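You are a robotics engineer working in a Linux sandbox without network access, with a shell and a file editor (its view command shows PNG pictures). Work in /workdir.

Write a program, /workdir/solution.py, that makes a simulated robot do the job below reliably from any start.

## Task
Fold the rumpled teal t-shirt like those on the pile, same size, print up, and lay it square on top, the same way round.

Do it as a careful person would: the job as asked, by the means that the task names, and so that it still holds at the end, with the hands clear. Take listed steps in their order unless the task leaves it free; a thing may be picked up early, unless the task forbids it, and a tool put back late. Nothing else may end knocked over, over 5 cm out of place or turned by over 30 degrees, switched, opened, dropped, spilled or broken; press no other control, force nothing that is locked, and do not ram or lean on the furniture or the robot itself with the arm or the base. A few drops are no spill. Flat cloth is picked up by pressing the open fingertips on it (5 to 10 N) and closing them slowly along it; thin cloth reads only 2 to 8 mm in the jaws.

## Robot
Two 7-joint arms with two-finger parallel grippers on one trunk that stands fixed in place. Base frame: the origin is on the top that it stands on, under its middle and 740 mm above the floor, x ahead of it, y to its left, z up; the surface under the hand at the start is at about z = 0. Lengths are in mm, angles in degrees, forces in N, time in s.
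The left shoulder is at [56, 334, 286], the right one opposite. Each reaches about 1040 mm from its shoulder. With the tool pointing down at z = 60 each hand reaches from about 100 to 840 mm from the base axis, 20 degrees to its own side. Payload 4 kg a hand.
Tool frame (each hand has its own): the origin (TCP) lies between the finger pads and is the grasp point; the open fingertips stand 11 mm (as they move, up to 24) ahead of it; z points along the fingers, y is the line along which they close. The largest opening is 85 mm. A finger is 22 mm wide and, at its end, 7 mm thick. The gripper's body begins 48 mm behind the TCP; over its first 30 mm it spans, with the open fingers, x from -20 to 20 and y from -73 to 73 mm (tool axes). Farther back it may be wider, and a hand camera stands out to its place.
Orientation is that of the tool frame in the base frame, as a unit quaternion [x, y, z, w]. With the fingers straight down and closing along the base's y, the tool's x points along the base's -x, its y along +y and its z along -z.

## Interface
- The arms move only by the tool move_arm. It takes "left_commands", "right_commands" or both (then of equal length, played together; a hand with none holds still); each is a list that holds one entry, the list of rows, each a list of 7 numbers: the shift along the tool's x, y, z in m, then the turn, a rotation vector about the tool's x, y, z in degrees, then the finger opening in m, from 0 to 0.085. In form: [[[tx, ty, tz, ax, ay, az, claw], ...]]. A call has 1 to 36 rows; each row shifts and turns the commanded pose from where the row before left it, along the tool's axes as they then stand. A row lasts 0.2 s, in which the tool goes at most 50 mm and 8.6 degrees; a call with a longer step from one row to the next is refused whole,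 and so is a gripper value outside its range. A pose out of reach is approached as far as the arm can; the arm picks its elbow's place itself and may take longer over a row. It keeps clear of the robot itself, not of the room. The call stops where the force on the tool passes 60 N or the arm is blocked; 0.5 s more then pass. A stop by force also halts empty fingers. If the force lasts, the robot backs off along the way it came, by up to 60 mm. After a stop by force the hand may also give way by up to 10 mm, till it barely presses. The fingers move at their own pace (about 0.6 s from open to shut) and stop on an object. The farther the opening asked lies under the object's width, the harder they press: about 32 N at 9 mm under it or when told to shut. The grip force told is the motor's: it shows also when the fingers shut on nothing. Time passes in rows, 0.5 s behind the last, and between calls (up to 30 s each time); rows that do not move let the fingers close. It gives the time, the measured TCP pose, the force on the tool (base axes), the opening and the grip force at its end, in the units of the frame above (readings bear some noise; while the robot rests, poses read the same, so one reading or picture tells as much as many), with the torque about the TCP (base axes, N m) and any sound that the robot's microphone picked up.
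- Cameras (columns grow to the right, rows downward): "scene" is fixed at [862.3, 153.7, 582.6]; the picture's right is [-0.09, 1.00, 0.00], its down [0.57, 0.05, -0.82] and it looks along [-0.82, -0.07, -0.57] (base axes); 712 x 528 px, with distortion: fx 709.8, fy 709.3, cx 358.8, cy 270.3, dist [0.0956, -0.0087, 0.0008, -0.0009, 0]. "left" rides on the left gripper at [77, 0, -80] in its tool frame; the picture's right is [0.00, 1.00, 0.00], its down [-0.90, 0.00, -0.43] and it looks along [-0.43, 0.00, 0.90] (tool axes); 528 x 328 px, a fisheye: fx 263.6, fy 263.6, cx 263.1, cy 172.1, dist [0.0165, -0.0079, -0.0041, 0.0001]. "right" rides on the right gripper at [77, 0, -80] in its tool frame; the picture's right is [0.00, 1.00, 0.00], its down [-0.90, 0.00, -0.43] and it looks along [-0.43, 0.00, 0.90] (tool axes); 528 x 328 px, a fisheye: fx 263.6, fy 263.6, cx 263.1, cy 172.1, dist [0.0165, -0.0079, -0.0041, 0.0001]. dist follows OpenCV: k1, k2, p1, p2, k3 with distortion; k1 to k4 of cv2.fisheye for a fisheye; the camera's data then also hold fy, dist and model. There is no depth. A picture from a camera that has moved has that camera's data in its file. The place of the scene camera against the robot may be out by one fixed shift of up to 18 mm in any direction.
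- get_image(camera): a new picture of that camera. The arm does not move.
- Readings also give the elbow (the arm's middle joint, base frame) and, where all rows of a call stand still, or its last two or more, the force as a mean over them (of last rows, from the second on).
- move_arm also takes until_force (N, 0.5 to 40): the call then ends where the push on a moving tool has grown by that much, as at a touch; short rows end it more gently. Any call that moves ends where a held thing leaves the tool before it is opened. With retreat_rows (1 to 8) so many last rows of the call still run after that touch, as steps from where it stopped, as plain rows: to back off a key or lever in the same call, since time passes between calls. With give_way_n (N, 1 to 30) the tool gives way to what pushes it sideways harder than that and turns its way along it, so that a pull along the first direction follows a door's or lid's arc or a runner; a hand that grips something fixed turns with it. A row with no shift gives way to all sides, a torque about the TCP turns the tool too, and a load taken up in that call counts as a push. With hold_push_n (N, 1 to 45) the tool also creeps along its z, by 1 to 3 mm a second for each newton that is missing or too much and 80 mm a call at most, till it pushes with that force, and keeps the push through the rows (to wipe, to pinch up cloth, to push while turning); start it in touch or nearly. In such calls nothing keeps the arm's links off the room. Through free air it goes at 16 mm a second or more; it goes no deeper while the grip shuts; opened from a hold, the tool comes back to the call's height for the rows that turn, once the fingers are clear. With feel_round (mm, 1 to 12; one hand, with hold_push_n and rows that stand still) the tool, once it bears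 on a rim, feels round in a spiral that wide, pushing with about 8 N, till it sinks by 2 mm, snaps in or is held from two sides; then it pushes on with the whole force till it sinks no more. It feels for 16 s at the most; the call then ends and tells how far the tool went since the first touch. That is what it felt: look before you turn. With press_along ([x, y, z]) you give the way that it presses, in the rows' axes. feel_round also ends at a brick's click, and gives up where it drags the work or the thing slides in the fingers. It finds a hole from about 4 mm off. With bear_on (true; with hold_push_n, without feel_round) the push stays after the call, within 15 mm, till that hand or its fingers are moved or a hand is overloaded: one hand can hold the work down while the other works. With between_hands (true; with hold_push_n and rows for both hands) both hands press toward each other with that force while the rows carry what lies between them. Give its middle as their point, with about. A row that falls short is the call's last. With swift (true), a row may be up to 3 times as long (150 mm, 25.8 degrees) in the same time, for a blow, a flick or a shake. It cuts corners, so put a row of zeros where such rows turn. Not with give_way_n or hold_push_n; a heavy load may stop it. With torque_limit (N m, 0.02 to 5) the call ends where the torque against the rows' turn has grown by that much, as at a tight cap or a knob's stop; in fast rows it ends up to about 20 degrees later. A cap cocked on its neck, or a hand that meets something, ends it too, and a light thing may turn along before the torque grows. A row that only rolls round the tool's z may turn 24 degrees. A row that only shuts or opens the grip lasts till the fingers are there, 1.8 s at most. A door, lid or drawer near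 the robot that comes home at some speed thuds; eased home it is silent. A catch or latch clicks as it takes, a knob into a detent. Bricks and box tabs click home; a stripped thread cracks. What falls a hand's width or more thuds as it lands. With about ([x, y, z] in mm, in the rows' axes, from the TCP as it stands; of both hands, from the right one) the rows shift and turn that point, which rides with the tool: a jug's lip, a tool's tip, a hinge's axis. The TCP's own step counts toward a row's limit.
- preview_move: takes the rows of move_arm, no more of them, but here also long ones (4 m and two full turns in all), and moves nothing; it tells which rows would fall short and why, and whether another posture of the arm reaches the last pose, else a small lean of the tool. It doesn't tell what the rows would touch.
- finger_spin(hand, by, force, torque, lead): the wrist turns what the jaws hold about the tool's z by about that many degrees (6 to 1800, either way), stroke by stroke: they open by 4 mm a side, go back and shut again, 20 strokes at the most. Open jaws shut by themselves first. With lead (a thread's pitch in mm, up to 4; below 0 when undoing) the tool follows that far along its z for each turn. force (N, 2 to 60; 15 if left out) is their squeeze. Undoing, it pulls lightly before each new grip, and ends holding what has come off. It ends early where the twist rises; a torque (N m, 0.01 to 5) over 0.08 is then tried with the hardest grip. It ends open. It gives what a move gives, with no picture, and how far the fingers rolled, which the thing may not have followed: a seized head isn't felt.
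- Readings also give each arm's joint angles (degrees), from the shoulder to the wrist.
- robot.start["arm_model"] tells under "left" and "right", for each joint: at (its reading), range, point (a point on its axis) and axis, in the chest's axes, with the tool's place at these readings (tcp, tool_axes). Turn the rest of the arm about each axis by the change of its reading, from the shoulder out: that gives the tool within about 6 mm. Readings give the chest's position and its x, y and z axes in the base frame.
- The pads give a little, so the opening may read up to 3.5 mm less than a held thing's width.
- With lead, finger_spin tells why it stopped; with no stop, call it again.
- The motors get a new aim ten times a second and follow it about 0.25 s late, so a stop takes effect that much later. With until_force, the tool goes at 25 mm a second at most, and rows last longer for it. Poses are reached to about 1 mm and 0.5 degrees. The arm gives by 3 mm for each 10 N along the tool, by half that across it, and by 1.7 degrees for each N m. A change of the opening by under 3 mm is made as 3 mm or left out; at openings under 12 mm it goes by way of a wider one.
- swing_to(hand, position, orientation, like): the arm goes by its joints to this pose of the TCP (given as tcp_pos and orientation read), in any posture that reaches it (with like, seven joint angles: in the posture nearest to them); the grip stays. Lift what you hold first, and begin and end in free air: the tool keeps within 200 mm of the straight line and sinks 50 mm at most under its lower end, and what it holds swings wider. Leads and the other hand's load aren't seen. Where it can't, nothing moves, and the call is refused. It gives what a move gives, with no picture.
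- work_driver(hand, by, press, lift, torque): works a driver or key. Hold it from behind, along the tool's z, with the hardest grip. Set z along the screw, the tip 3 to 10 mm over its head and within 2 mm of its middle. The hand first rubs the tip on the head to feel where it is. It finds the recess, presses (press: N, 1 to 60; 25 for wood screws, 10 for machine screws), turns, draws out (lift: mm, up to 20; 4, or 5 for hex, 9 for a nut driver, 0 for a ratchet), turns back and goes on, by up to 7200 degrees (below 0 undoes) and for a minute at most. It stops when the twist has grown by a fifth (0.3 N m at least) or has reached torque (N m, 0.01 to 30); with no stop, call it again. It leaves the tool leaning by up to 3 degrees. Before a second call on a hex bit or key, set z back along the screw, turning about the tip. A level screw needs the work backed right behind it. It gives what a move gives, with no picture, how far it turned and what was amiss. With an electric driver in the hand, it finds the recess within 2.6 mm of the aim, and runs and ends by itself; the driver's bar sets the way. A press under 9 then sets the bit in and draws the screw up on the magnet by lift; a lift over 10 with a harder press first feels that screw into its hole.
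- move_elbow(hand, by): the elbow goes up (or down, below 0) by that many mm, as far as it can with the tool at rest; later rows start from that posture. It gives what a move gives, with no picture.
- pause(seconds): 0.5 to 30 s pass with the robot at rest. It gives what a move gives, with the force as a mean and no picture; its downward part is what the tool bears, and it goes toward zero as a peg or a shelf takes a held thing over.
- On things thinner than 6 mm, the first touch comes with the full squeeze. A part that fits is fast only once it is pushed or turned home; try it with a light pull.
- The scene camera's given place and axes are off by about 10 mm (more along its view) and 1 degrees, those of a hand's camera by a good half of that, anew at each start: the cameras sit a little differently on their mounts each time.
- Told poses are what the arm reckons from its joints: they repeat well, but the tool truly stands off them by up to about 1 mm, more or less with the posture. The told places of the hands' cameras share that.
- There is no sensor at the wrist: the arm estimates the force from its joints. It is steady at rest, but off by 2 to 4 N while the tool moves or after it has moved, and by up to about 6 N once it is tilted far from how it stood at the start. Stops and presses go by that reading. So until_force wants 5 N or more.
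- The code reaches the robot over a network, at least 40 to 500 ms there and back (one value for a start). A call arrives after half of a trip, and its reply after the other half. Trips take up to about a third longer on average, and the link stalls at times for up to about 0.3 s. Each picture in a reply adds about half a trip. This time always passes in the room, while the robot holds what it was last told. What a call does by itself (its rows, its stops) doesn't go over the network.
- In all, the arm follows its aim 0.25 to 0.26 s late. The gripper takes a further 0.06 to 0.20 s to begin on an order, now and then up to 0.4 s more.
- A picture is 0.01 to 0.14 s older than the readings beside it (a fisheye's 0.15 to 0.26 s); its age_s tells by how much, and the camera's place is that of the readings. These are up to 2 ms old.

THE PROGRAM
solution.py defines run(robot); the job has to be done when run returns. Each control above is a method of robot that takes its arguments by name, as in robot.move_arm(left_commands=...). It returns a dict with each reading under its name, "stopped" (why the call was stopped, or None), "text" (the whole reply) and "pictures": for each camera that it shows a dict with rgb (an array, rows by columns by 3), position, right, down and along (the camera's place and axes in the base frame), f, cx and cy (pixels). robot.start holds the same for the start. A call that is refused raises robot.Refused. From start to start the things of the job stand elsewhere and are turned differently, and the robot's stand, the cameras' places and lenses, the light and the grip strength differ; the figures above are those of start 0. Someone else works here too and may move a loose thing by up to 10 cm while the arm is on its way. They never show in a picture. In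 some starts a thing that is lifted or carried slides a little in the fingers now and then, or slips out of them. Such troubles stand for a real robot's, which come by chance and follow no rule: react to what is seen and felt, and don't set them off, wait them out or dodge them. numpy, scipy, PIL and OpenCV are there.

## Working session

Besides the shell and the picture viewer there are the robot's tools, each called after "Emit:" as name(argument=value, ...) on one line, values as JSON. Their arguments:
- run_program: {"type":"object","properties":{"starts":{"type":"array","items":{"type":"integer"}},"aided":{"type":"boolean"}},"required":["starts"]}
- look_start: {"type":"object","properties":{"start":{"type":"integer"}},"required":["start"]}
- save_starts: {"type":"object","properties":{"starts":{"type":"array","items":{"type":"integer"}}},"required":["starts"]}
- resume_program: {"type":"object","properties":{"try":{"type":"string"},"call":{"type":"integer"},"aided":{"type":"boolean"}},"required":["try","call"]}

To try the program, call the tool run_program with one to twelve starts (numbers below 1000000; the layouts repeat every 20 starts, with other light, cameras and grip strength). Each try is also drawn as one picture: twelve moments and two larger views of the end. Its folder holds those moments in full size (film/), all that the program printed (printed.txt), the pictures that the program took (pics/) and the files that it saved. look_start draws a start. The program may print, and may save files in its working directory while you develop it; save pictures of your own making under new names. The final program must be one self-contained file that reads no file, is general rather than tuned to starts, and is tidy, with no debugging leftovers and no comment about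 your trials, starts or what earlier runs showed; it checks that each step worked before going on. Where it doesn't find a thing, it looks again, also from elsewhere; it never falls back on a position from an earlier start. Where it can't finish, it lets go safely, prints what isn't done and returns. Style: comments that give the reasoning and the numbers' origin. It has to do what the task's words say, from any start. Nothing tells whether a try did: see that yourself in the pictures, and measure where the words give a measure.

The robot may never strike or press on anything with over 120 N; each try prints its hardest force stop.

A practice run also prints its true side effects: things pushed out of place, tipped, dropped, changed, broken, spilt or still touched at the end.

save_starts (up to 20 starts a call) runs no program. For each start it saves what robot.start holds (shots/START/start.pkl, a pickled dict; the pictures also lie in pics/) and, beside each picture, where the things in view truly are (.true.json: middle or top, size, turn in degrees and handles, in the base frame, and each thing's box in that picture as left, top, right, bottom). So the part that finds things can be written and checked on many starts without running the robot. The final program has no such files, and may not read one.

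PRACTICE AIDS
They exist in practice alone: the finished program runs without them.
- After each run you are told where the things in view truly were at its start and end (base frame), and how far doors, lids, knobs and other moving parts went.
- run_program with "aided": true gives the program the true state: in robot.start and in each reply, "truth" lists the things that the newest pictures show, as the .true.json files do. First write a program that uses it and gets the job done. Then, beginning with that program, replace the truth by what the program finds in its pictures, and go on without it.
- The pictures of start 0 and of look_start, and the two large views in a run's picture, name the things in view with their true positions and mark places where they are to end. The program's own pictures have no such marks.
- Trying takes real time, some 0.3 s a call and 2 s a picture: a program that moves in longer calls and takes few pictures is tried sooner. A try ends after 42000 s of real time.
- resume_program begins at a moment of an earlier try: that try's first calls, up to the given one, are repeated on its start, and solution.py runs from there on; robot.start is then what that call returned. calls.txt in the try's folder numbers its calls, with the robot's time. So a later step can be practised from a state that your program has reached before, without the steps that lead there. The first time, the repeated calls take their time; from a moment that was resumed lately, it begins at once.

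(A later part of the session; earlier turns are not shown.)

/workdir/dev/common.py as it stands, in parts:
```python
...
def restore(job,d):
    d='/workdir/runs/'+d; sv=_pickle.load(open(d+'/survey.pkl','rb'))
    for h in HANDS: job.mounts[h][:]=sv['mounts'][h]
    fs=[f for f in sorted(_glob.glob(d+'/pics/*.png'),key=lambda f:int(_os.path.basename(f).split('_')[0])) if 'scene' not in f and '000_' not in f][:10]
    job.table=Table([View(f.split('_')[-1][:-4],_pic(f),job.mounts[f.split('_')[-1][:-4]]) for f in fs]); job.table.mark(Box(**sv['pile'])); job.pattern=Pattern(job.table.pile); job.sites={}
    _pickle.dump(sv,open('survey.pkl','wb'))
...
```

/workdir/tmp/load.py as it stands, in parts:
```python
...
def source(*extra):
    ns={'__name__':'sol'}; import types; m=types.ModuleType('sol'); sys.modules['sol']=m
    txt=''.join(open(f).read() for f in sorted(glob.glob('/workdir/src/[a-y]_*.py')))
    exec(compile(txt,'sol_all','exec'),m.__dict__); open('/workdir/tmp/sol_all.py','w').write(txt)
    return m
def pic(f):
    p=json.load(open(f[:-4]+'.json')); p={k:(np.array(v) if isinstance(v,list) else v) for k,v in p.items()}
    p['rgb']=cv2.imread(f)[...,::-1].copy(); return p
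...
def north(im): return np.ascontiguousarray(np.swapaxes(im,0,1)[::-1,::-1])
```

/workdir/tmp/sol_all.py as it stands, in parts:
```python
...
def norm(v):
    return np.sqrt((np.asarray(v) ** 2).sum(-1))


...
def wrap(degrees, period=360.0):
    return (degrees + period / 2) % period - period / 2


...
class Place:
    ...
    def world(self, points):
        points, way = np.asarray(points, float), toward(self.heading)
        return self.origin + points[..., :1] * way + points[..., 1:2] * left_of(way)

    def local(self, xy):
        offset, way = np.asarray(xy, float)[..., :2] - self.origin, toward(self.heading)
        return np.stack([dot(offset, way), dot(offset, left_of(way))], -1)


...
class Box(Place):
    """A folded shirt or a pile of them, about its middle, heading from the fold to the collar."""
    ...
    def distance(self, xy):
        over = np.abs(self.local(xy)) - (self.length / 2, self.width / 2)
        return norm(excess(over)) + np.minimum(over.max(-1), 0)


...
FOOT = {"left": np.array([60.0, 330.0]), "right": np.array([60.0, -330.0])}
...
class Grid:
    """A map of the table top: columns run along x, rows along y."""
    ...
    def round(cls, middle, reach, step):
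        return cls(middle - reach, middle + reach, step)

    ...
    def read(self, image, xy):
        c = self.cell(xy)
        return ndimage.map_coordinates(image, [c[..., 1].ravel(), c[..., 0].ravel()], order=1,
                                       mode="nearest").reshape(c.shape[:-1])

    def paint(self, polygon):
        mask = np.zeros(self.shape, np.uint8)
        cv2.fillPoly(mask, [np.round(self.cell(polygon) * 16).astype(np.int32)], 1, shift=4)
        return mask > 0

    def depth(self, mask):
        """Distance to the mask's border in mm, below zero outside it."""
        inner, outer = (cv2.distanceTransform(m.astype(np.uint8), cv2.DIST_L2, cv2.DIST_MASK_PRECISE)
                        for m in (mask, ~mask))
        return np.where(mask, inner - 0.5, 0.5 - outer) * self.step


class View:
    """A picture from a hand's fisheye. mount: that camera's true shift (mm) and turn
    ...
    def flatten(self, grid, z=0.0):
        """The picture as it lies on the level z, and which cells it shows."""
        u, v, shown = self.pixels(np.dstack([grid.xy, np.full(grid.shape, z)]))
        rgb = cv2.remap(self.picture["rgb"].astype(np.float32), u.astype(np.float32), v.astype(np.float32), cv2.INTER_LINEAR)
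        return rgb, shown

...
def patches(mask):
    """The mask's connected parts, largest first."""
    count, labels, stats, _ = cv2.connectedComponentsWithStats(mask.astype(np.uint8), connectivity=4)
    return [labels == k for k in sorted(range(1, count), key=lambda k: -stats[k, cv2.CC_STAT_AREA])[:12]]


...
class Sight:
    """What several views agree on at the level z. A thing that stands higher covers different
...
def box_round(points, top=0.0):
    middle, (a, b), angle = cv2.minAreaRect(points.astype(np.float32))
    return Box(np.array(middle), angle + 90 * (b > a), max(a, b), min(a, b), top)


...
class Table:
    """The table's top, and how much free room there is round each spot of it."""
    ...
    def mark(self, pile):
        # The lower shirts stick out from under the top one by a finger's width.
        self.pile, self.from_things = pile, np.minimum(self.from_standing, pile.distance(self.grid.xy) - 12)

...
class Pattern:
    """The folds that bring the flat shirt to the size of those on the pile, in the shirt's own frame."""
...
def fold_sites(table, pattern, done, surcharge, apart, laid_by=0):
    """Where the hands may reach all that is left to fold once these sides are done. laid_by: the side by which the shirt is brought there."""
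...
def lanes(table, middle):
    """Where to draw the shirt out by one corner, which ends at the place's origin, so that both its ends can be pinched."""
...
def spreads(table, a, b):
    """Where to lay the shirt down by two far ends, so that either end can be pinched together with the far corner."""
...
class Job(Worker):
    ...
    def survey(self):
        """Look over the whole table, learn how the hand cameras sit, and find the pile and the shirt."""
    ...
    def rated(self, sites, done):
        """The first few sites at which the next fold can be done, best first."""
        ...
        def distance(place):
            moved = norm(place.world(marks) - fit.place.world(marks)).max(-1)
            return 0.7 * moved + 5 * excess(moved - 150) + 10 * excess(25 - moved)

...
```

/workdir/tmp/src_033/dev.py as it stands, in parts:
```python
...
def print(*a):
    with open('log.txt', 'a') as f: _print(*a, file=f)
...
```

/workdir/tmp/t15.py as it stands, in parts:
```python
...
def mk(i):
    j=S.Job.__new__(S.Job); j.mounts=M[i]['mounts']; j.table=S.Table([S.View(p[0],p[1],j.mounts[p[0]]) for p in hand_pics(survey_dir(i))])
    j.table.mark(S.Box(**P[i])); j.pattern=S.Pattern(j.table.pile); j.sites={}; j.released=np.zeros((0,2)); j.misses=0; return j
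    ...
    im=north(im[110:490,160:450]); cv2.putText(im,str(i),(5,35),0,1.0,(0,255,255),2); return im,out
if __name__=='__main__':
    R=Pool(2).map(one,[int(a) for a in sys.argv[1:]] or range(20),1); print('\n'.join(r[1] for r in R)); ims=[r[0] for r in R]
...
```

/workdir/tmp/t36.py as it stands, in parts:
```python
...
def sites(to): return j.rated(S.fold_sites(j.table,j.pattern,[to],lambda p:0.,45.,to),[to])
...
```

View /workdir/tmp/a.png

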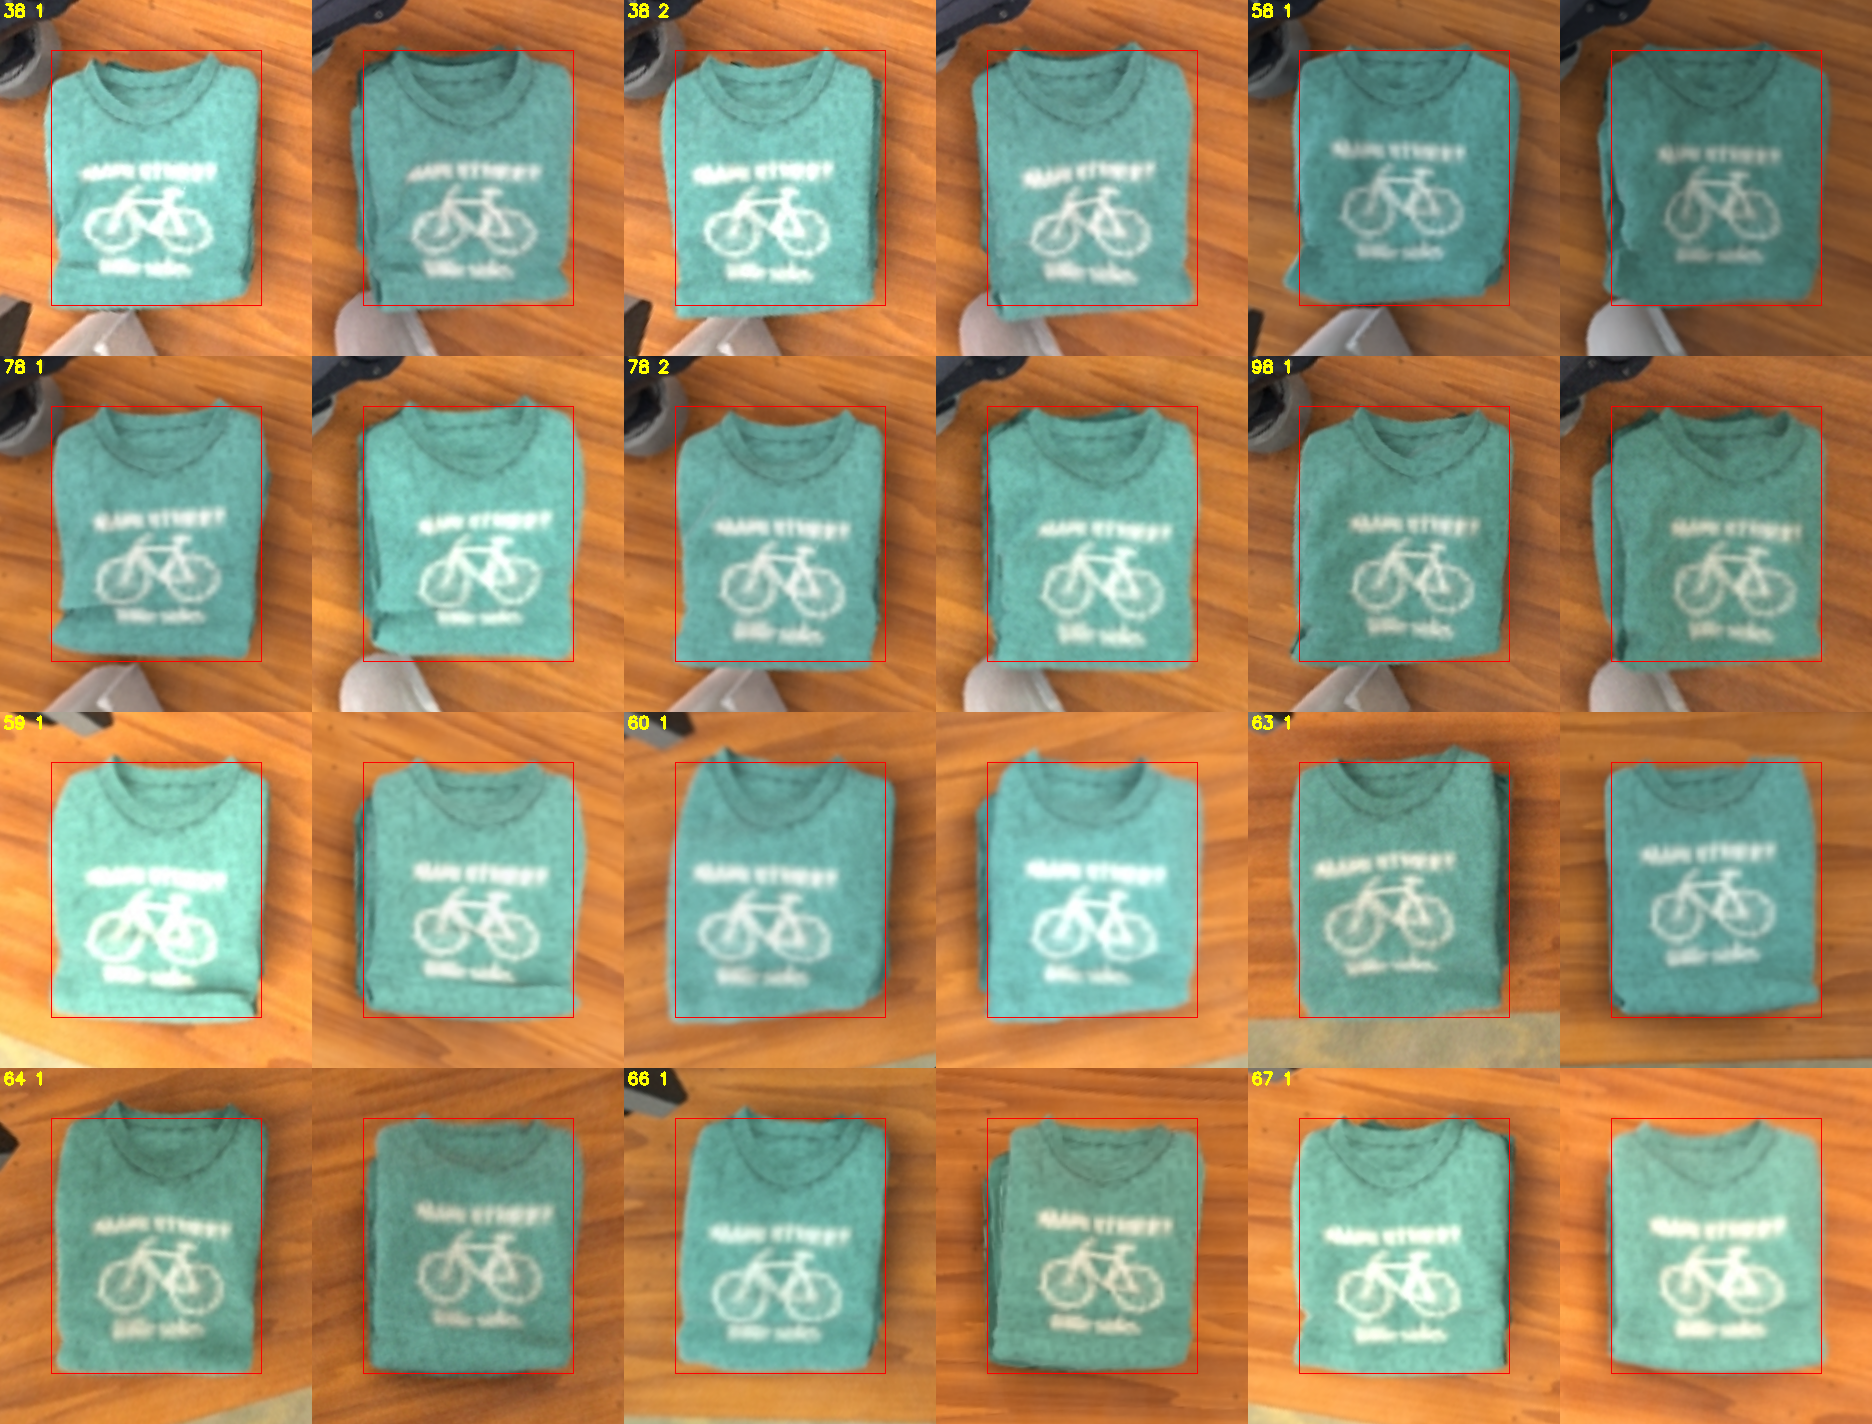

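```bash
cd /workdir && grep -H CHECK runs/02[68]_*/log.txt runs/033_*/log.txt | sed 's/runs.//; s/.log.txt:CHECK//' | cut -c1-110; tail -8 runs/033_start78/log.txt | cut -c1-330; grep -c REFUSED runs/033_*/log.txt | tr '\n' ' '
```

```text
026_start43 88.0 0.97 [-1.2  7.   8.8 -1. ] 0.897 4.5 [-41.3   0.7]
026_start44 92.0 0.97 [ 5.1 -0.5  2.7 -1. ] 0.929 -0.7 [-19.3   5.6]
026_start45 84.0 0.97 [ 9.1 -4.6  0.6  6.2] 0.913 -0.7 [-26.3   0.3]
026_start46 84.0 0.96 [ 8.1 -0.4  3.   0.9] 0.925 0.3 [-20.9   5.4]
026_start47 86.0 0.96 [12.8  7.1  8.3 -0.1] 0.91 0.4 [-30.7   2.8]
026_start48 86.0 0.97 [10.2 -1.   0.6  3.7] 0.914 0.0 [-20.6  -0.5]
026_start49 86.0 0.97 [ 6.7 12.7  1.2 -1.6] 0.891 5.6 [-30.6   2.1]
026_start49 88.0 0.96 [ 8.8 -2.5  0.5 10.7] 0.914 -3.3 [-20.4  -7.4]
026_start52 86.0 0.95 [11.1  2.8  8.  -0.7] 0.908 0.0 [-28.   -0.5]
026_start54 90.0 0.97 [ 7.3 -2.6 -1.8  2.7] 0.911 -3.2 [-34.4   0.3]
026_start56 84.0 0.98 [7.6 2.1 3.1 6.1] 0.921 -1.6 [-25.5  -3.4]
026_start62 86.0 0.94 [10.9  1.1  3.6 14.9] 0.883 -2.6 [-26.9   0.1]
026_start62 86.0 0.96 [14.2 -1.9  2.3 22.6] 0.909 -2.7 [-20.8  -4.5]
028_start102 86.0 0.96 [9.2 1.3 0.8 2.1] 0.916 -1.8 [-28.2   3. ]
028_start57 86.0 0.98 [4.2 4.2 7.8 0.2] 0.904 1.7 [-34.    8.3]
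028_start61 82.0 0.97 [ 0.8 -1.6  5.6 13.8] 0.912 -2.1 [-24.6   1. ]
028_start65 88.0 0.95 [ 8.8 -0.3  4.9  3. ] 0.922 -1.5 [-24.2  -3.2]
028_start73 84.0 0.98 [5.2 3.2 5.7 4.7] 0.924 1.5 [-22.8   1.4]
028_start75 92.0 0.94 [ 6.8 -0.4 -0.2  0.1] 0.918 -1.7 [-22.5   4.6]
028_start82 84.0 0.95 [ 2.9 -1.7 13.7 23.5] 0.895 -6.6 [-33.2 -10. ]
028_start82 88.0 0.96 [16.3  6.2 -1.2 12.2] 0.885 -1.1 [-20.3  -1.4]
028_start95 88.0 0.93 [14.5  9.2  9.8  9.4] 0.873 1.4 [-22.2  11.1]
028_start95 88.0 0.95 [19.6 14.3 11.7 15.2] 0.838 3.7 [-18.4   3.8]
033_start38 88.0 0.93 [ 0.6  9.9 12.1 -0. ] 0.879 2.6 [-31.3   2.9]
033_start38 86.0 0.94 [ 5.3 13.5 20.3 -4.1] 0.884 3.9 [-33.7   8.9]
033_start58 84.0 0.96 [ 8.1  9.   8.1 11.9] 0.895 0.8 [-16.8   1.5]
033_start59 84.0 0.97 [5.5 1.4 6.1 5.3] 0.914 -0.8 [-27.3  -1.6]
033_start60 90.0 0.96 [14.1  0.8  8.4  7. ] 0.884 -2.9 [-25.9   7.1]
033_start63 88.0 0.96 [ 8.7  7.3  1.2 -1.6] 0.934 1.2 [-12.7  10.3]
033_start64 86.0 0.97 [ 7.  -1.7  1.2  9.3] 0.929 -2.8 [-19.1  -7.3]
033_start66 90.0 0.95 [ 5.8 -1.   0.6  6.3] 0.938 -3.8 [-26.2  -1.3]
033_start67 86.0 0.97 [2.7 4.  4.5 1.6] 0.92 0.1 [-27.9   1.8]
033_start78 90.0 0.98 [8.8 2.1 1.9 9.7] 0.876 -1.6 [-25.2  -5.6]
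033_start78 88.0 0.98 [-0.3  2.2 13.7  0.9] 0.907 0.3 [-37.8  -3.9]
033_start98 90.0 0.97 [ 1.7  9.  16.1  5.6] 0.887 -2.0 [-34.  -10.4]
  #511 image right {"own_corners":[[-88,118,67],[-141,154,68],[-41,148,80],[-135,194,81]],"neck":[-137,109,64],"lies_open":0.28,"top_z":95.0}
CHECK 88.0 0.98 [-0.3  2.2 13.7  0.9] 0.907 0.3 [-37.8  -3.9]
TRUTH neck [99. -7.] 64.0 corners [[68, 32], [61, -31], [20, 60], [23, -45]] 95.0
The shirt lies folded on the pile.
  #512 move_arm t=1504.5 real=4375 | l [-113,246,343] F[1,-1,0] w40.0/0 q[166,-20,-8,117,13,81,-84] | r [14,35,338] F[0,0,0] w39.5/0 q[99,-2,-11,106,18,63,-56]
  #513 swing_to t=1513.3 real=4380 | r [119,-665,380] F[2,1,-1] w39.5/0 q[-73,3,7,90,0,87,1]
  #514 swing_to t=1519.7 real=4384 | l [126,275,318] F[2,-2,-1] w40.0/0 q[54,-1,12,118,1,101,-38] stopped (left hand): the arm was blocked (arm near the robot's body); the commanded pose is now the measured one
The hands are not parked: the left arm was stopped on its way
runs/033_start115/log.txt:0 runs/033_start38/log.txt:17 runs/033_start58/log.txt:0 runs/033_start59/log.txt:1 runs/033_start60/log.txt:0 runs/033_start63/log.txt:0 runs/033_start64/log.txt:2 runs/033_start66/log.txt:0 runs/033_start67/log.txt:0 runs/033_start78/log.txt:10 runs/033_start95/log.txt:1 runs/033_start98/log.txt:0 
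```

```bash
cd /workdir && export OMP_NUM_THREADS=1 && grep -c "stopped on its way" runs/02[468]_*/log.txt runs/033*/log.txt | grep -v ':0'; grep -h REFUSED runs/033_start38/log.txt runs/033_start78/log.txt | cut -c1-200 | sort | uniq -c | sort -rn | head -5; cat tmp/load.py | head -40; cat > tmp/t44.py <<'E'
import sys,re,glob; sys.path.insert(0,'/workdir/tmp')
from load import *
from multiprocessing import Pool
S=source(); np.set_printoptions(precision=0,suppress=True,legacy='1.25')
def load(f):
    d=f.rsplit('/',1)[0]; sv=pickle.load(open(d+'/survey.pkl','rb')); k=int(f[-5])
    L=open(d+'/log.txt').read().split('\n'); c=[i for i,l in enumerate(L) if l.startswith('CHECK')][k-1]
    pl=[l for l in L[:c] if l.startswith('PILE')][-1]; pile=eval(pl[5:].replace('array','np.array').replace('Box','S.Box'))
    return pile,[S.View(h,p,sv['mounts'][h]) for h,p in pickle.load(open(f,'rb'))]
def one(f):
    pile,views=load(f); grid=S.Grid.round(pile.origin,260,1.5)
    g0=S.Grid((-160,-140),(160,140),1.5); g=S.Grid((-160,-140),(160,140),1.5); g.xy=pile.world(g0.xy)
    s=S.Sight(views,g,pile.top+14); each=[S.Sight([v],g,pile.top+14) for v in views]
    votes=np.sum([e.cloth for e in each],0)
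    im=np.nan_to_num(np.nanmedian([np.where(sh[...,None],rgb,np.nan) for v in views for rgb,sh in [v.flatten(g,pile.top+14)]],0))[...,::-1].astype(np.uint8).copy()
    for m,col in ((s.cloth,(0,0,255)),(s.cloth&(votes>=len(views)-1),(0,255,255))):
        cv2.drawContours(im,cv2.findContours(m.astype(np.uint8),0,1)[0],-1,col,1)
    im=north(im); cv2.putText(im,f.split('/')[-2][1:3]+'/'+f.split('start')[1].replace('/final','-')[:-4]+f' n{len(views)}',(2,12),0,0.42,(255,255,255),1); return im
if __name__=='__main__':
    F=sorted(glob.glob('/workdir/runs/02[68]_*/final?.pkl')+glob.glob('/workdir/runs/033_*/final?.pkl')); ims=Pool(2).map(one,F)
    while len(ims)%9: ims.append(ims[0]*0)
    cv2.imwrite('/workdir/tmp/a.png',np.vstack([np.hstack(ims[r:r+9]) for r in range(0,len(ims),9)]))
E
python tmp/t44.py 2>&1 | tail -3
```

```text
runs/033_start78/log.txt:1
     27    REFUSED swing_to it found no way there; nothing moved
import glob, json, os, sys, pickle, cv2, numpy as np
def source(*extra):
    ns={'__name__':'sol'}; import types; m=types.ModuleType('sol'); sys.modules['sol']=m
    txt=''.join(open(f).read() for f in sorted(glob.glob('/workdir/src/[a-y]_*.py')))
    exec(compile(txt,'sol_all','exec'),m.__dict__); open('/workdir/tmp/sol_all.py','w').write(txt)
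    return m
def pic(f):
    p=json.load(open(f[:-4]+'.json')); p={k:(np.array(v) if isinstance(v,list) else v) for k,v in p.items()}
    p['rgb']=cv2.imread(f)[...,::-1].copy(); return p
def hand_pics(d):
    return [(f.split('_')[-1][:-4],pic(f),f) for f in sorted(glob.glob(d+'/pics/*.png')) if 'scene' not in f and '000_' not in f]
def survey_dir(i): return f'/workdir/runs/{"007" if i<12 else "008"}_start{i}'
def north(im): return np.ascontiguousarray(np.swapaxes(im,0,1)[::-1,::-1])
```

View /workdir/tmp/a.png

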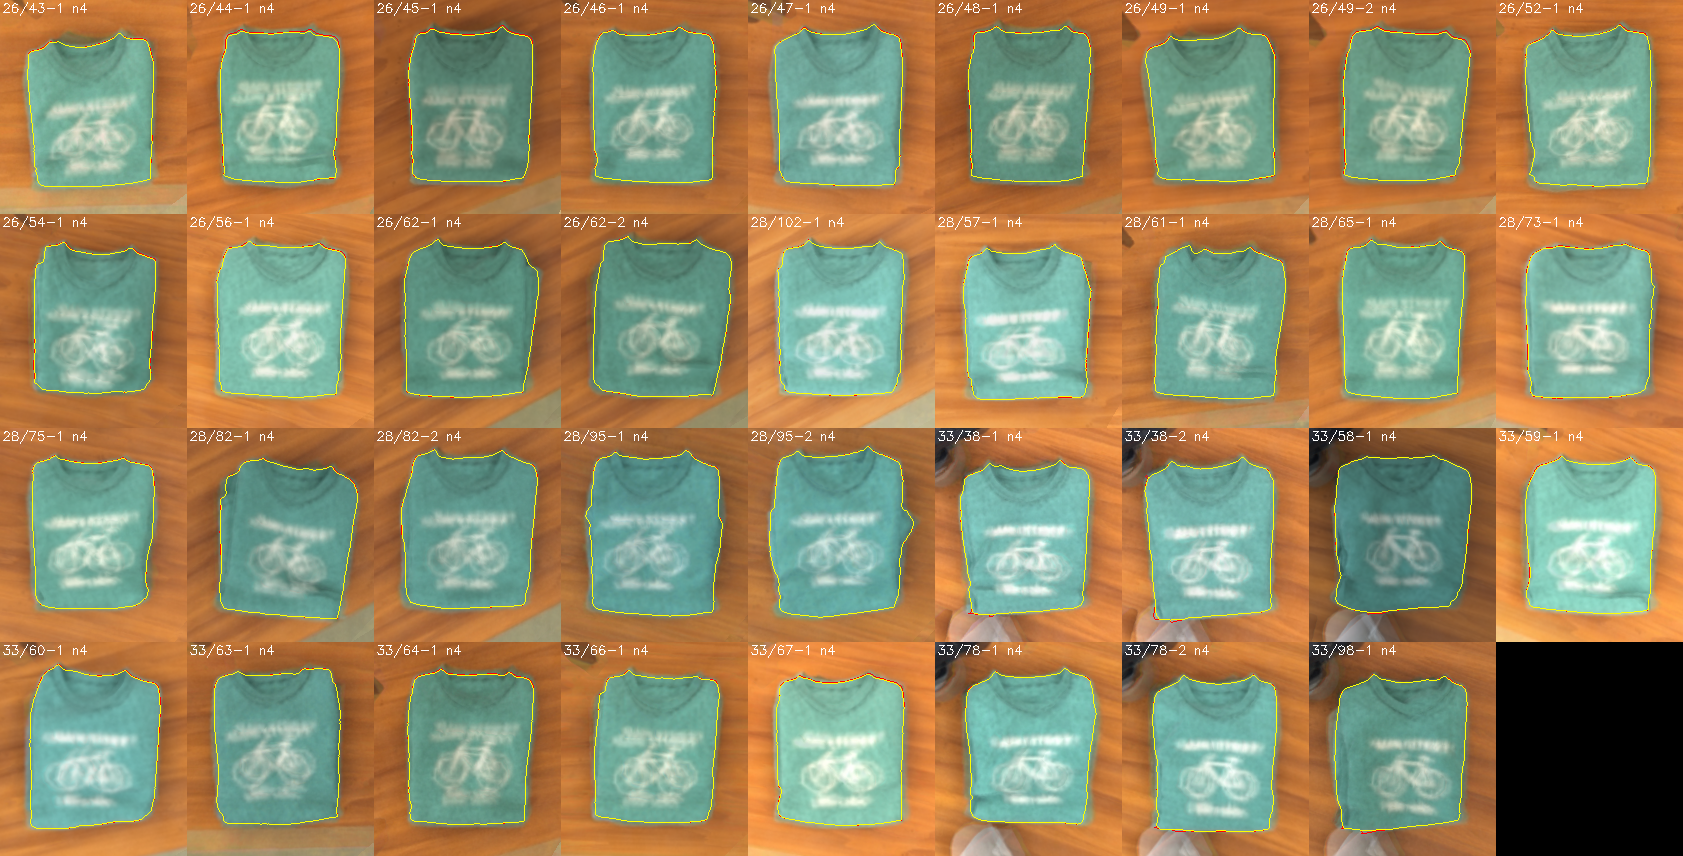

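```bash
cd /workdir && export OMP_NUM_THREADS=1 && cat tmp/t31.py; cat tmp/om.py; python tmp/om.py 033 190 115:1-40
```

```text
import sys; sys.path.insert(0,'/workdir/tmp')
from t15 import *
i=int(sys.argv[1]); j=mk(i); T=j.table; g=S.Grid((-100,-300),(900,900),1.5)
vs=[S.View(p[0],p[1],j.mounts[p[0]]) for p in hand_pics(survey_dir(i))]; st=[]
for v in vs:
    rgb,sh=v.flatten(g,0.); rgb[~sh]=np.nan; st.append(rgb)
im=np.nan_to_num(np.nanmedian(st,0))[...,::-1].astype(np.uint8).copy()
r=T.room(g.xy)>0; im[r&~S.grow(r,-1)]=(255,255,255)
cv2.polylines(im,[g.cell(T.pile.corners()).astype(np.int32)],True,(0,0,255),1)
for h in S.HANDS:
    for R in (250,730,880): cv2.circle(im,tuple(g.cell(S.FOOT[h]).astype(int).tolist()),int(R/1.5),(255,255,0),1)
ims=[]
for a in sys.argv[2:]:
    x,y,h=map(float,a.split(',')); k=im.copy(); cv2.polylines(k,[g.cell(S.Place(np.array([x,y]),h).world(S.OUTLINE)).astype(np.int32)],True,(0,255,0),2); ims.append(north(k))
cv2.imwrite('/workdir/tmp/a.png',np.hstack(ims))
# montage of the looks: python3 tmp/om.py RUN SIZE start[:a-b] ...
import sys,glob,cv2,numpy as np
run=sys.argv[1]; size=int(sys.argv[2]); ims=[]; rows=[]
cols=max(1,1900//size)
for a in sys.argv[3:]:
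    s,_,rg=a.partition(':'); fs=sorted(glob.glob(f'/workdir/runs/{run}_start{s}/o[0-9][0-9].png'))
    if rg:
        want=set()
        for part in rg.split(','):
            lo,_,hi=part.partition('-'); want|=set(range(int(lo),int(hi or lo)+1))
        fs=[f for f in fs if int(f[-6:-4]) in want]
    for f in fs:
        im=cv2.resize(cv2.imread(f),(size,size),interpolation=cv2.INTER_AREA if size<440 else cv2.INTER_CUBIC); cv2.putText(im,f'{s}:{f[-6:-4]}',(3,16),0,0.55,(0,255,255),2); ims.append(im)
cols=min(cols,len(ims))
while len(ims)%cols: ims.append(np.zeros_like(ims[0]))
cv2.imwrite('/workdir/tmp/a.png',np.vstack([np.hstack(ims[i:i+cols]) for i in range(0,len(ims),cols)]))
```

View /workdir/tmp/a.png

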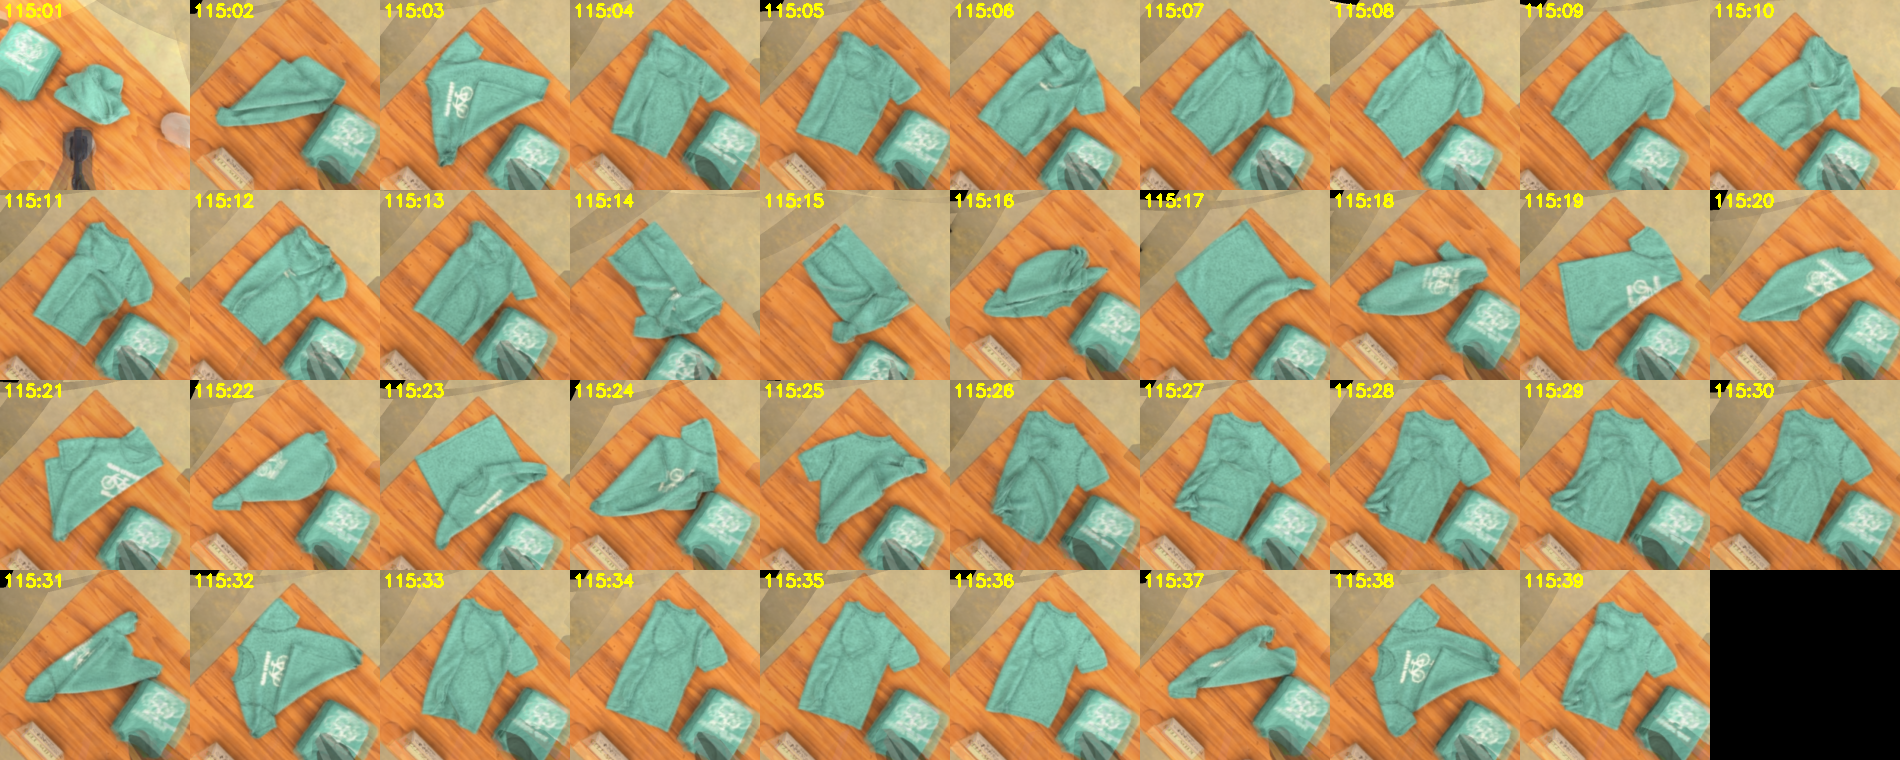

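```bash
cd /workdir && export OMP_NUM_THREADS=1 && sed -e 's/S.Grid((-100,-300),(900,900),1.5)/S.Grid((-650,-800),(900,900),2.0)/; s/R\/1.5/R\/2.0/' tmp/t31.py > tmp/t45.py && python tmp/t45.py 15 300,480,-20 && cat tmp/t30.py | head -20
```

```text
import sys; sys.path.insert(0,'/workdir/tmp')
from t28 import *
def one(a):
    i,side=a; j=mk(i); T=j.table; out=''; P=j.pattern
    for c,site in j.rated(S.fold_sites(T,P,[],lambda p:0.,45.,side),[]):
        best=lambda ch:min((p.cost for p in S.plan_moves(ch,T)),default=np.inf)
        o=site.world(S.trace(S.OUTLINE,15.)[0]); cur=site.world(np.array([S.SLEEVE_TIP+(-30,45),S.SLEEVE_TIP+(-90,20),S.HEM_CORNER+(-25,50)])*(1,-side))
        out+=f'{i} to{side} c{c:.0f} {site.origin} h{site.heading:.0f} things {T.from_things[T.cells(o)].min():.0f} edge {T.from_edge[T.cells(o)].min():.0f} cur {T.from_things[T.cells(cur)].min():.0f} sides {[round(best(P.side_fold(site,s,site.world(P.side_picks(s)))),1) for s in (1,-1)]} hem {best(P.hem_fold(site)):.1f} carry {best(P.carry(P.packet(site),T.pile)):.1f}\n'
    return out
print(''.join(Pool(2).map(one,[(int(a),s) for a in sys.argv[1:] for s in (1,-1)],1)))/workdir/tmp/t45.py:7: RuntimeWarning: All-NaN slice encountered
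  im=np.nan_to_num(np.nanmedian(st,0))[...,::-1].astype(np.uint8).copy()
```

View /workdir/tmp/a.png

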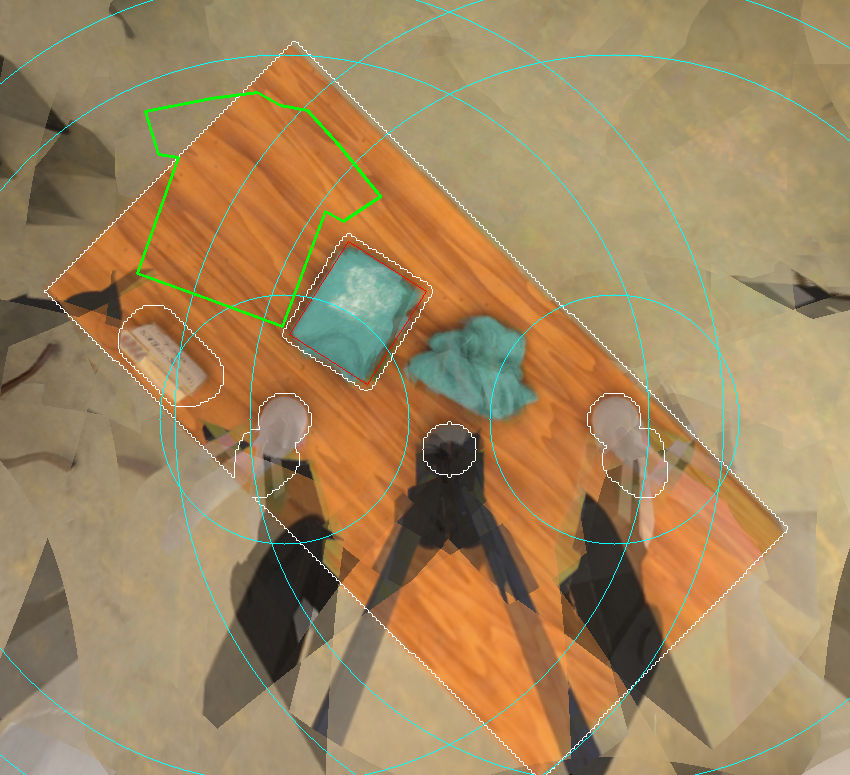

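```bash
cd /workdir && export OMP_NUM_THREADS=1 && cat > tmp/t46.py <<'E'
import sys; sys.path.insert(0,'/workdir/tmp')
from t15 import *
def one(i):
    j=mk(i); T=j.table; g=T.grid; b=S.box_round(g.xy[T.from_edge>0])
    b.heading=S.wrap(b.heading-90,180)+90   # long axis to the left
    fx=[g.xy[p].mean(0) for p in S.patches(T.from_fixtures<0)]
    heap=[p.mean(0) for p in T.pieces if T.pile.distance(p.mean(0))>0]
    return i,b,T.pile,fx,heap
R=Pool(2).map(one,range(20)); pickle.dump([(i,vars(b),vars(p),fx,h) for i,b,p,fx,h in R],open('/workdir/tmp/lay20.pkl','wb'))
for i,b,p,fx,h in R:
    print(i,f'table {b.origin} h{b.heading:.0f} {b.length:.0f}x{b.width:.0f} | robot {b.local(np.zeros(2))} pile {b.local(p.origin)} h{S.wrap(p.heading-b.heading):.0f} heap',*[b.local(x) for x in h],'sign',*[b.local(x) for x in fx],'| base: pile',p.origin,'heap',*h)
E
python tmp/t46.py
```

```text
0 table [198. 102.] h90 1388x684 | robot [-102.  198.] pile [ 317. -146.] h77 heap [  12. -207.] sign [432. 282.] [271. 226.] [-476.  226.] | base: pile [344. 419.] heap [405. 114.]
1 table [218. 206.] h45 1403x707 | robot [-300.    8.] pile [ 285. -167.] h83 heap [ -87. -192.] sign [435. 273.] [-59. 286.] [-580. -235.] | base: pile [537. 290.] heap [292.   9.]
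2 table [ 198. -200.] h90 1376x676 | robot [200. 198.] pile [ 329. -165.] h63 heap [ -55. -178.] sign [452. 281.] [-173.  225.] [567. 227.] | base: pile [363. 129.] heap [ 376. -255.]
3 table [216.  68.] h45 1392x701 | robot [-201.  105.] pile [ 358. -183.] h89 heap [ -28. -127.] sign [429. 263.] [-483. -139.] | base: pile [599. 192.] heap [286. -41.]
4 table [288. 140.] h45 1397x701 | robot [-303.  105.] pile [ 321. -128.] h75 heap [ -63. -202.] sign [431. 260.] [-587. -141.] | base: pile [606. 277.] heap [386. -47.]
5 table [251. 103.] h45 1394x701 | robot [-250.  105.] pile [ 237. -155.] h73 heap [ -14. -151.] sign [430. 263.] [-535. -141.] | base: pile [528. 161.] heap [348. -14.]
6 table [257. 177.] h45 1400x707 | robot [-307.   57.] pile [ 280. -132.] h92 heap [ -77. -191.] sign [439. 270.] [-655.   47.] [-594. -188.] [-661. -102.] [-659.  281.] [-60. 328.] [-652. -260.] [ 271. -330.] | base: pile [548. 282.] heap [338. -12.]
7 table [322. 177.] h45 1401x705 | robot [-353.  104.] pile [ 329. -131.] h101 heap [   0. -144.] sign [435. 257.] [-639. -138.] | base: pile [647. 319.] heap [425.  76.]
8 table [289. 215.] h46 1411x708 | robot [-356.   59.] pile [ 295. -132.] h70 heap [ -51. -124.] sign [436. 259.] [-646. -182.] [-107.  327.] | base: pile [589. 336.] heap [343.  92.]
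9 table [256. 174.] h45 1394x704 | robot [-304.   58.] pile [ 324. -153.] h84 heap [ -88. -126.] sign [438. 266.] [-585. -188.] [-58. 328.] | base: pile [593. 295.] heap [283.  22.]
10 table [288. 140.] h45 1397x701 | robot [-303.  105.] pile [ 327. -161.] h117 heap [ -52. -203.] sign [432. 263.] [-587. -141.] | base: pile [633. 257.] heap [394. -41.]
11 table [278. 222.] h46 1411x739 | robot [-353.   47.] pile [ 329. -157.] h80 heap [ -48. -176.] sign [180. 343.] [441. 244.] [-642. -192.] | base: pile [619. 350.] heap [371.  65.]
12 table [359. 213.] h45 1397x704 | robot [-404.  103.] pile [ 312. -116.] h91 heap [ -59. -216.] sign [436. 258.] [-674. -143.] | base: pile [662. 351.] heap [470.  19.]
13 table [ 192. -192.] h90 1392x696 | robot [192. 192.] pile [ 331. -145.] h106 heap [ -24. -212.] sign [455. 279.] [562. 220.] [-182.  219.] | base: pile [337. 139.] heap [ 404. -216.]
14 table [255. 175.] h45 1402x703 | robot [-304.   57.] pile [293. -64.] h100 heap [ -32. -132.] sign [435. 266.] [-588. -187.] [-60. 325.] | base: pile [507. 338.] heap [325.  60.]
15 table [78. 64.] h45 1393x709 | robot [-101.   11.] pile [222. -55.] h102 heap [ -27. -146.] sign [426. 271.] [-386. -234.] [144. 291.] | base: pile [274. 184.] heap [163. -57.]
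16 table [216. 142.] h45 1394x710 | robot [-253.   52.] pile [337. -68.] h104 heap [ -23. -151.] sign [432. 264.] [-539. -194.] [ -9. 325.] | base: pile [503. 333.] heap [306.  19.]
17 table [245.  55.] h91 1398x701 | robot [-53. 245.] pile [ 319. -136.] h89 heap [  -1. -198.] sign [406. 273.] [-424.  278.] | base: pile [377. 376.] heap [443.  57.]
18 table [ 75. -64.] h135 1405x713 | robot [98.  8.] pile [292. -71.] h106 heap [  -6. -190.] sign [455. 284.] [ 380. -236.] [-145.  291.] | base: pile [-82. 192.] heap [213.  67.]
19 table [321. 174.] h46 1392x699 | robot [-349.  108.] pile [ 334. -124.] h111 heap [ -67. -129.] sign [435. 254.] [-634. -133.] | base: pile [644. 325.] heap [366.  36.]
```

```bash
cd /workdir && export OMP_NUM_THREADS=1 && cat > tmp/syn.py <<'E'
# synthetic layouts: robot placement and pile in the table's frame
import sys; sys.path.insert(0,'/workdir/tmp')
from t15 import *
def synth(th,rx,ry,px,py,ph):
    b=S.Box(np.zeros(2),th,1398.,702.,0); b.origin=-b.world((rx,ry))
    T=S.Table.__new__(S.Table); T.grid=grid=S.Grid((-900,-1200),(1200,1200),4.0); T.from_edge=-b.distance(grid.xy)
    sign=S.Box(b.world((434,265)),th+90,200.,100.,0); sign=S.Box(b.world((434,265)),th+90,165.,85.,0); sign.heading=th
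    sign=S.Box(b.world((434,265)),th,175.,85.,0)
    posts=np.min([S.norm(grid.xy-place) for place,*_ in S.POSTS],0)-S.POST_RADIUS
    T.from_fixtures=sign.distance(grid.xy).clip(-50,400); T.from_things=T.from_standing=np.minimum(T.from_fixtures-30,posts)
    robot=[(-900,-385),(115,-385),(115,-260),(55,-100),(55,100),(115,260),(115,385),(-900,385)]
    T.from_robot=np.minimum(grid.depth(~grid.paint(robot)),T.from_fixtures); T.pile,T.shunned,T.worn=None,[],[]
    T.mark(S.Box(b.world((px,py)),S.wrap(th+ph),223.,185.,56.))
    j=S.Job.__new__(S.Job); j.table=T; j.pattern=S.Pattern(T.pile); j.sites={}; j.released=np.zeros((0,2)); j.misses=0; j.box=b; j.sign=sign
    return j
def valid(th,rx,ry,px,py,ph,hx,hy):
    b=S.Box(np.zeros(2),th,1398.,702.,0); b.origin=-b.world((rx,ry)); pile=S.Box(b.world((px,py)),th+ph,229.,189.,0); heap=b.world((hx,hy)); sign=S.Box(b.world((434,265)),th,150.,60.,0)
    posts=[p for p,*_ in S.POSTS]
    ok=all(b.distance(p)<-45 and pile.distance(p)>85 and S.norm(heap-p)>165 and sign.distance(p)>90 for p in posts)
    ok&=all(S.norm(x-f)<915 for f in S.FOOT.values() for x in (pile.origin,heap)) and heap[0]>150 and pile.origin[0]>-120
    return ok
def cases():
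    rng=np.random.default_rng(1); out=[]
    for th,ys in ((45,(8,57,105)),(90,(150,198,245)),(135,(8,57,105))):
        for ry in ys:
            for rx in range(-450,500,50):
                for k in range(12):
                    c=(th,rx,ry,round(rng.uniform(220,360)),round(rng.uniform(-185,-55)),round(rng.uniform(62,118)),round(rng.uniform(-90,12)),round(rng.uniform(-216,-124)))
                    if valid(*c): out.append(c); break
    return out
def one(c):
    j=synth(*c[:6]); T=j.table; out=f'{c[:6]} pile {T.pile.origin} h{T.pile.heading:.0f}'; t=time.time()
    for to in (1,-1):
        for tucked in ([],[to]):
            ss=j.rated(S.fold_sites(T,j.pattern,tucked,lambda p:0.,45.,to),tucked)
            if ss and ss[0][0]<1000: break
        out+=f' | {"T" if tucked else ""}'+(f'{ss[0][0]:.0f}/{min(j.sites[(*s.origin,s.heading,*tucked)] for _,s in ss):.0f}' if ss else 'none')
    out+=f' | spread {next(S.spreads(T,np.array([0,1.]),np.zeros(2)))[0]:.0f} lane {next(S.lanes(T,np.array([350,0.])))[0]:.0f} t{time.time()-t:.0f}'
    return out
if __name__=='__main__':
    C=cases(); print(len(C),flush=True)
    if len(sys.argv)>1:
        C=[c for c in C if not (c[0]==45 and c[1]<=-300)]
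        for r in Pool(2).imap(one,C): print(r,flush=True)
    else: print([c[:3] for c in C])
E
python tmp/syn.py
```

```text
73
[(45, -450, 8), (45, -400, 8), (45, -350, 8), (45, -300, 8), (45, -250, 8), (45, -200, 8), (45, -150, 8), (45, -100, 8), (45, -50, 8), (45, -450, 57), (45, -400, 57), (45, -350, 57), (45, -300, 57), (45, -250, 57), (45, -200, 57), (45, -150, 57), (45, -100, 57), (45, -50, 57), (45, -450, 105), (45, -400, 105), (45, -350, 105), (45, -300, 105), (45, -250, 105), (45, -200, 105), (45, -150, 105), (45, -100, 105), (45, -50, 105), (90, -300, 150), (90, -250, 150), (90, -200, 150), (90, -150, 150), (90, -100, 150), (90, -50, 150), (90, 0, 150), (90, 50, 150), (90, 100, 150), (90, 150, 150), (90, 200, 150), (90, 250, 150), (90, 300, 150), (90, -300, 198), (90, -250, 198), (90, -200, 198), (90, -150, 198), (90, -100, 198), (90, -50, 198), (90, 0, 198), (90, 50, 198), (90, 100, 198), (90, 150, 198), (90, 200, 198), (90, 250, 198), (90, -300, 245), (90, -250, 245), (90, -200, 245), (90, -150, 245), (90, -100, 245), (90, -50, 245), (135, 100, 8), (135, 350, 8), (135, 400, 8), (135, 450, 8), (135, 250, 57), (135, 300, 57), (135, 350, 57), (135, 400, 57), (135, 450, 57), (135, -50, 105), (135, 250, 105), (135, 300, 105), (135, 350, 105), (135, 400, 105), (135, 450, 105)]
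```

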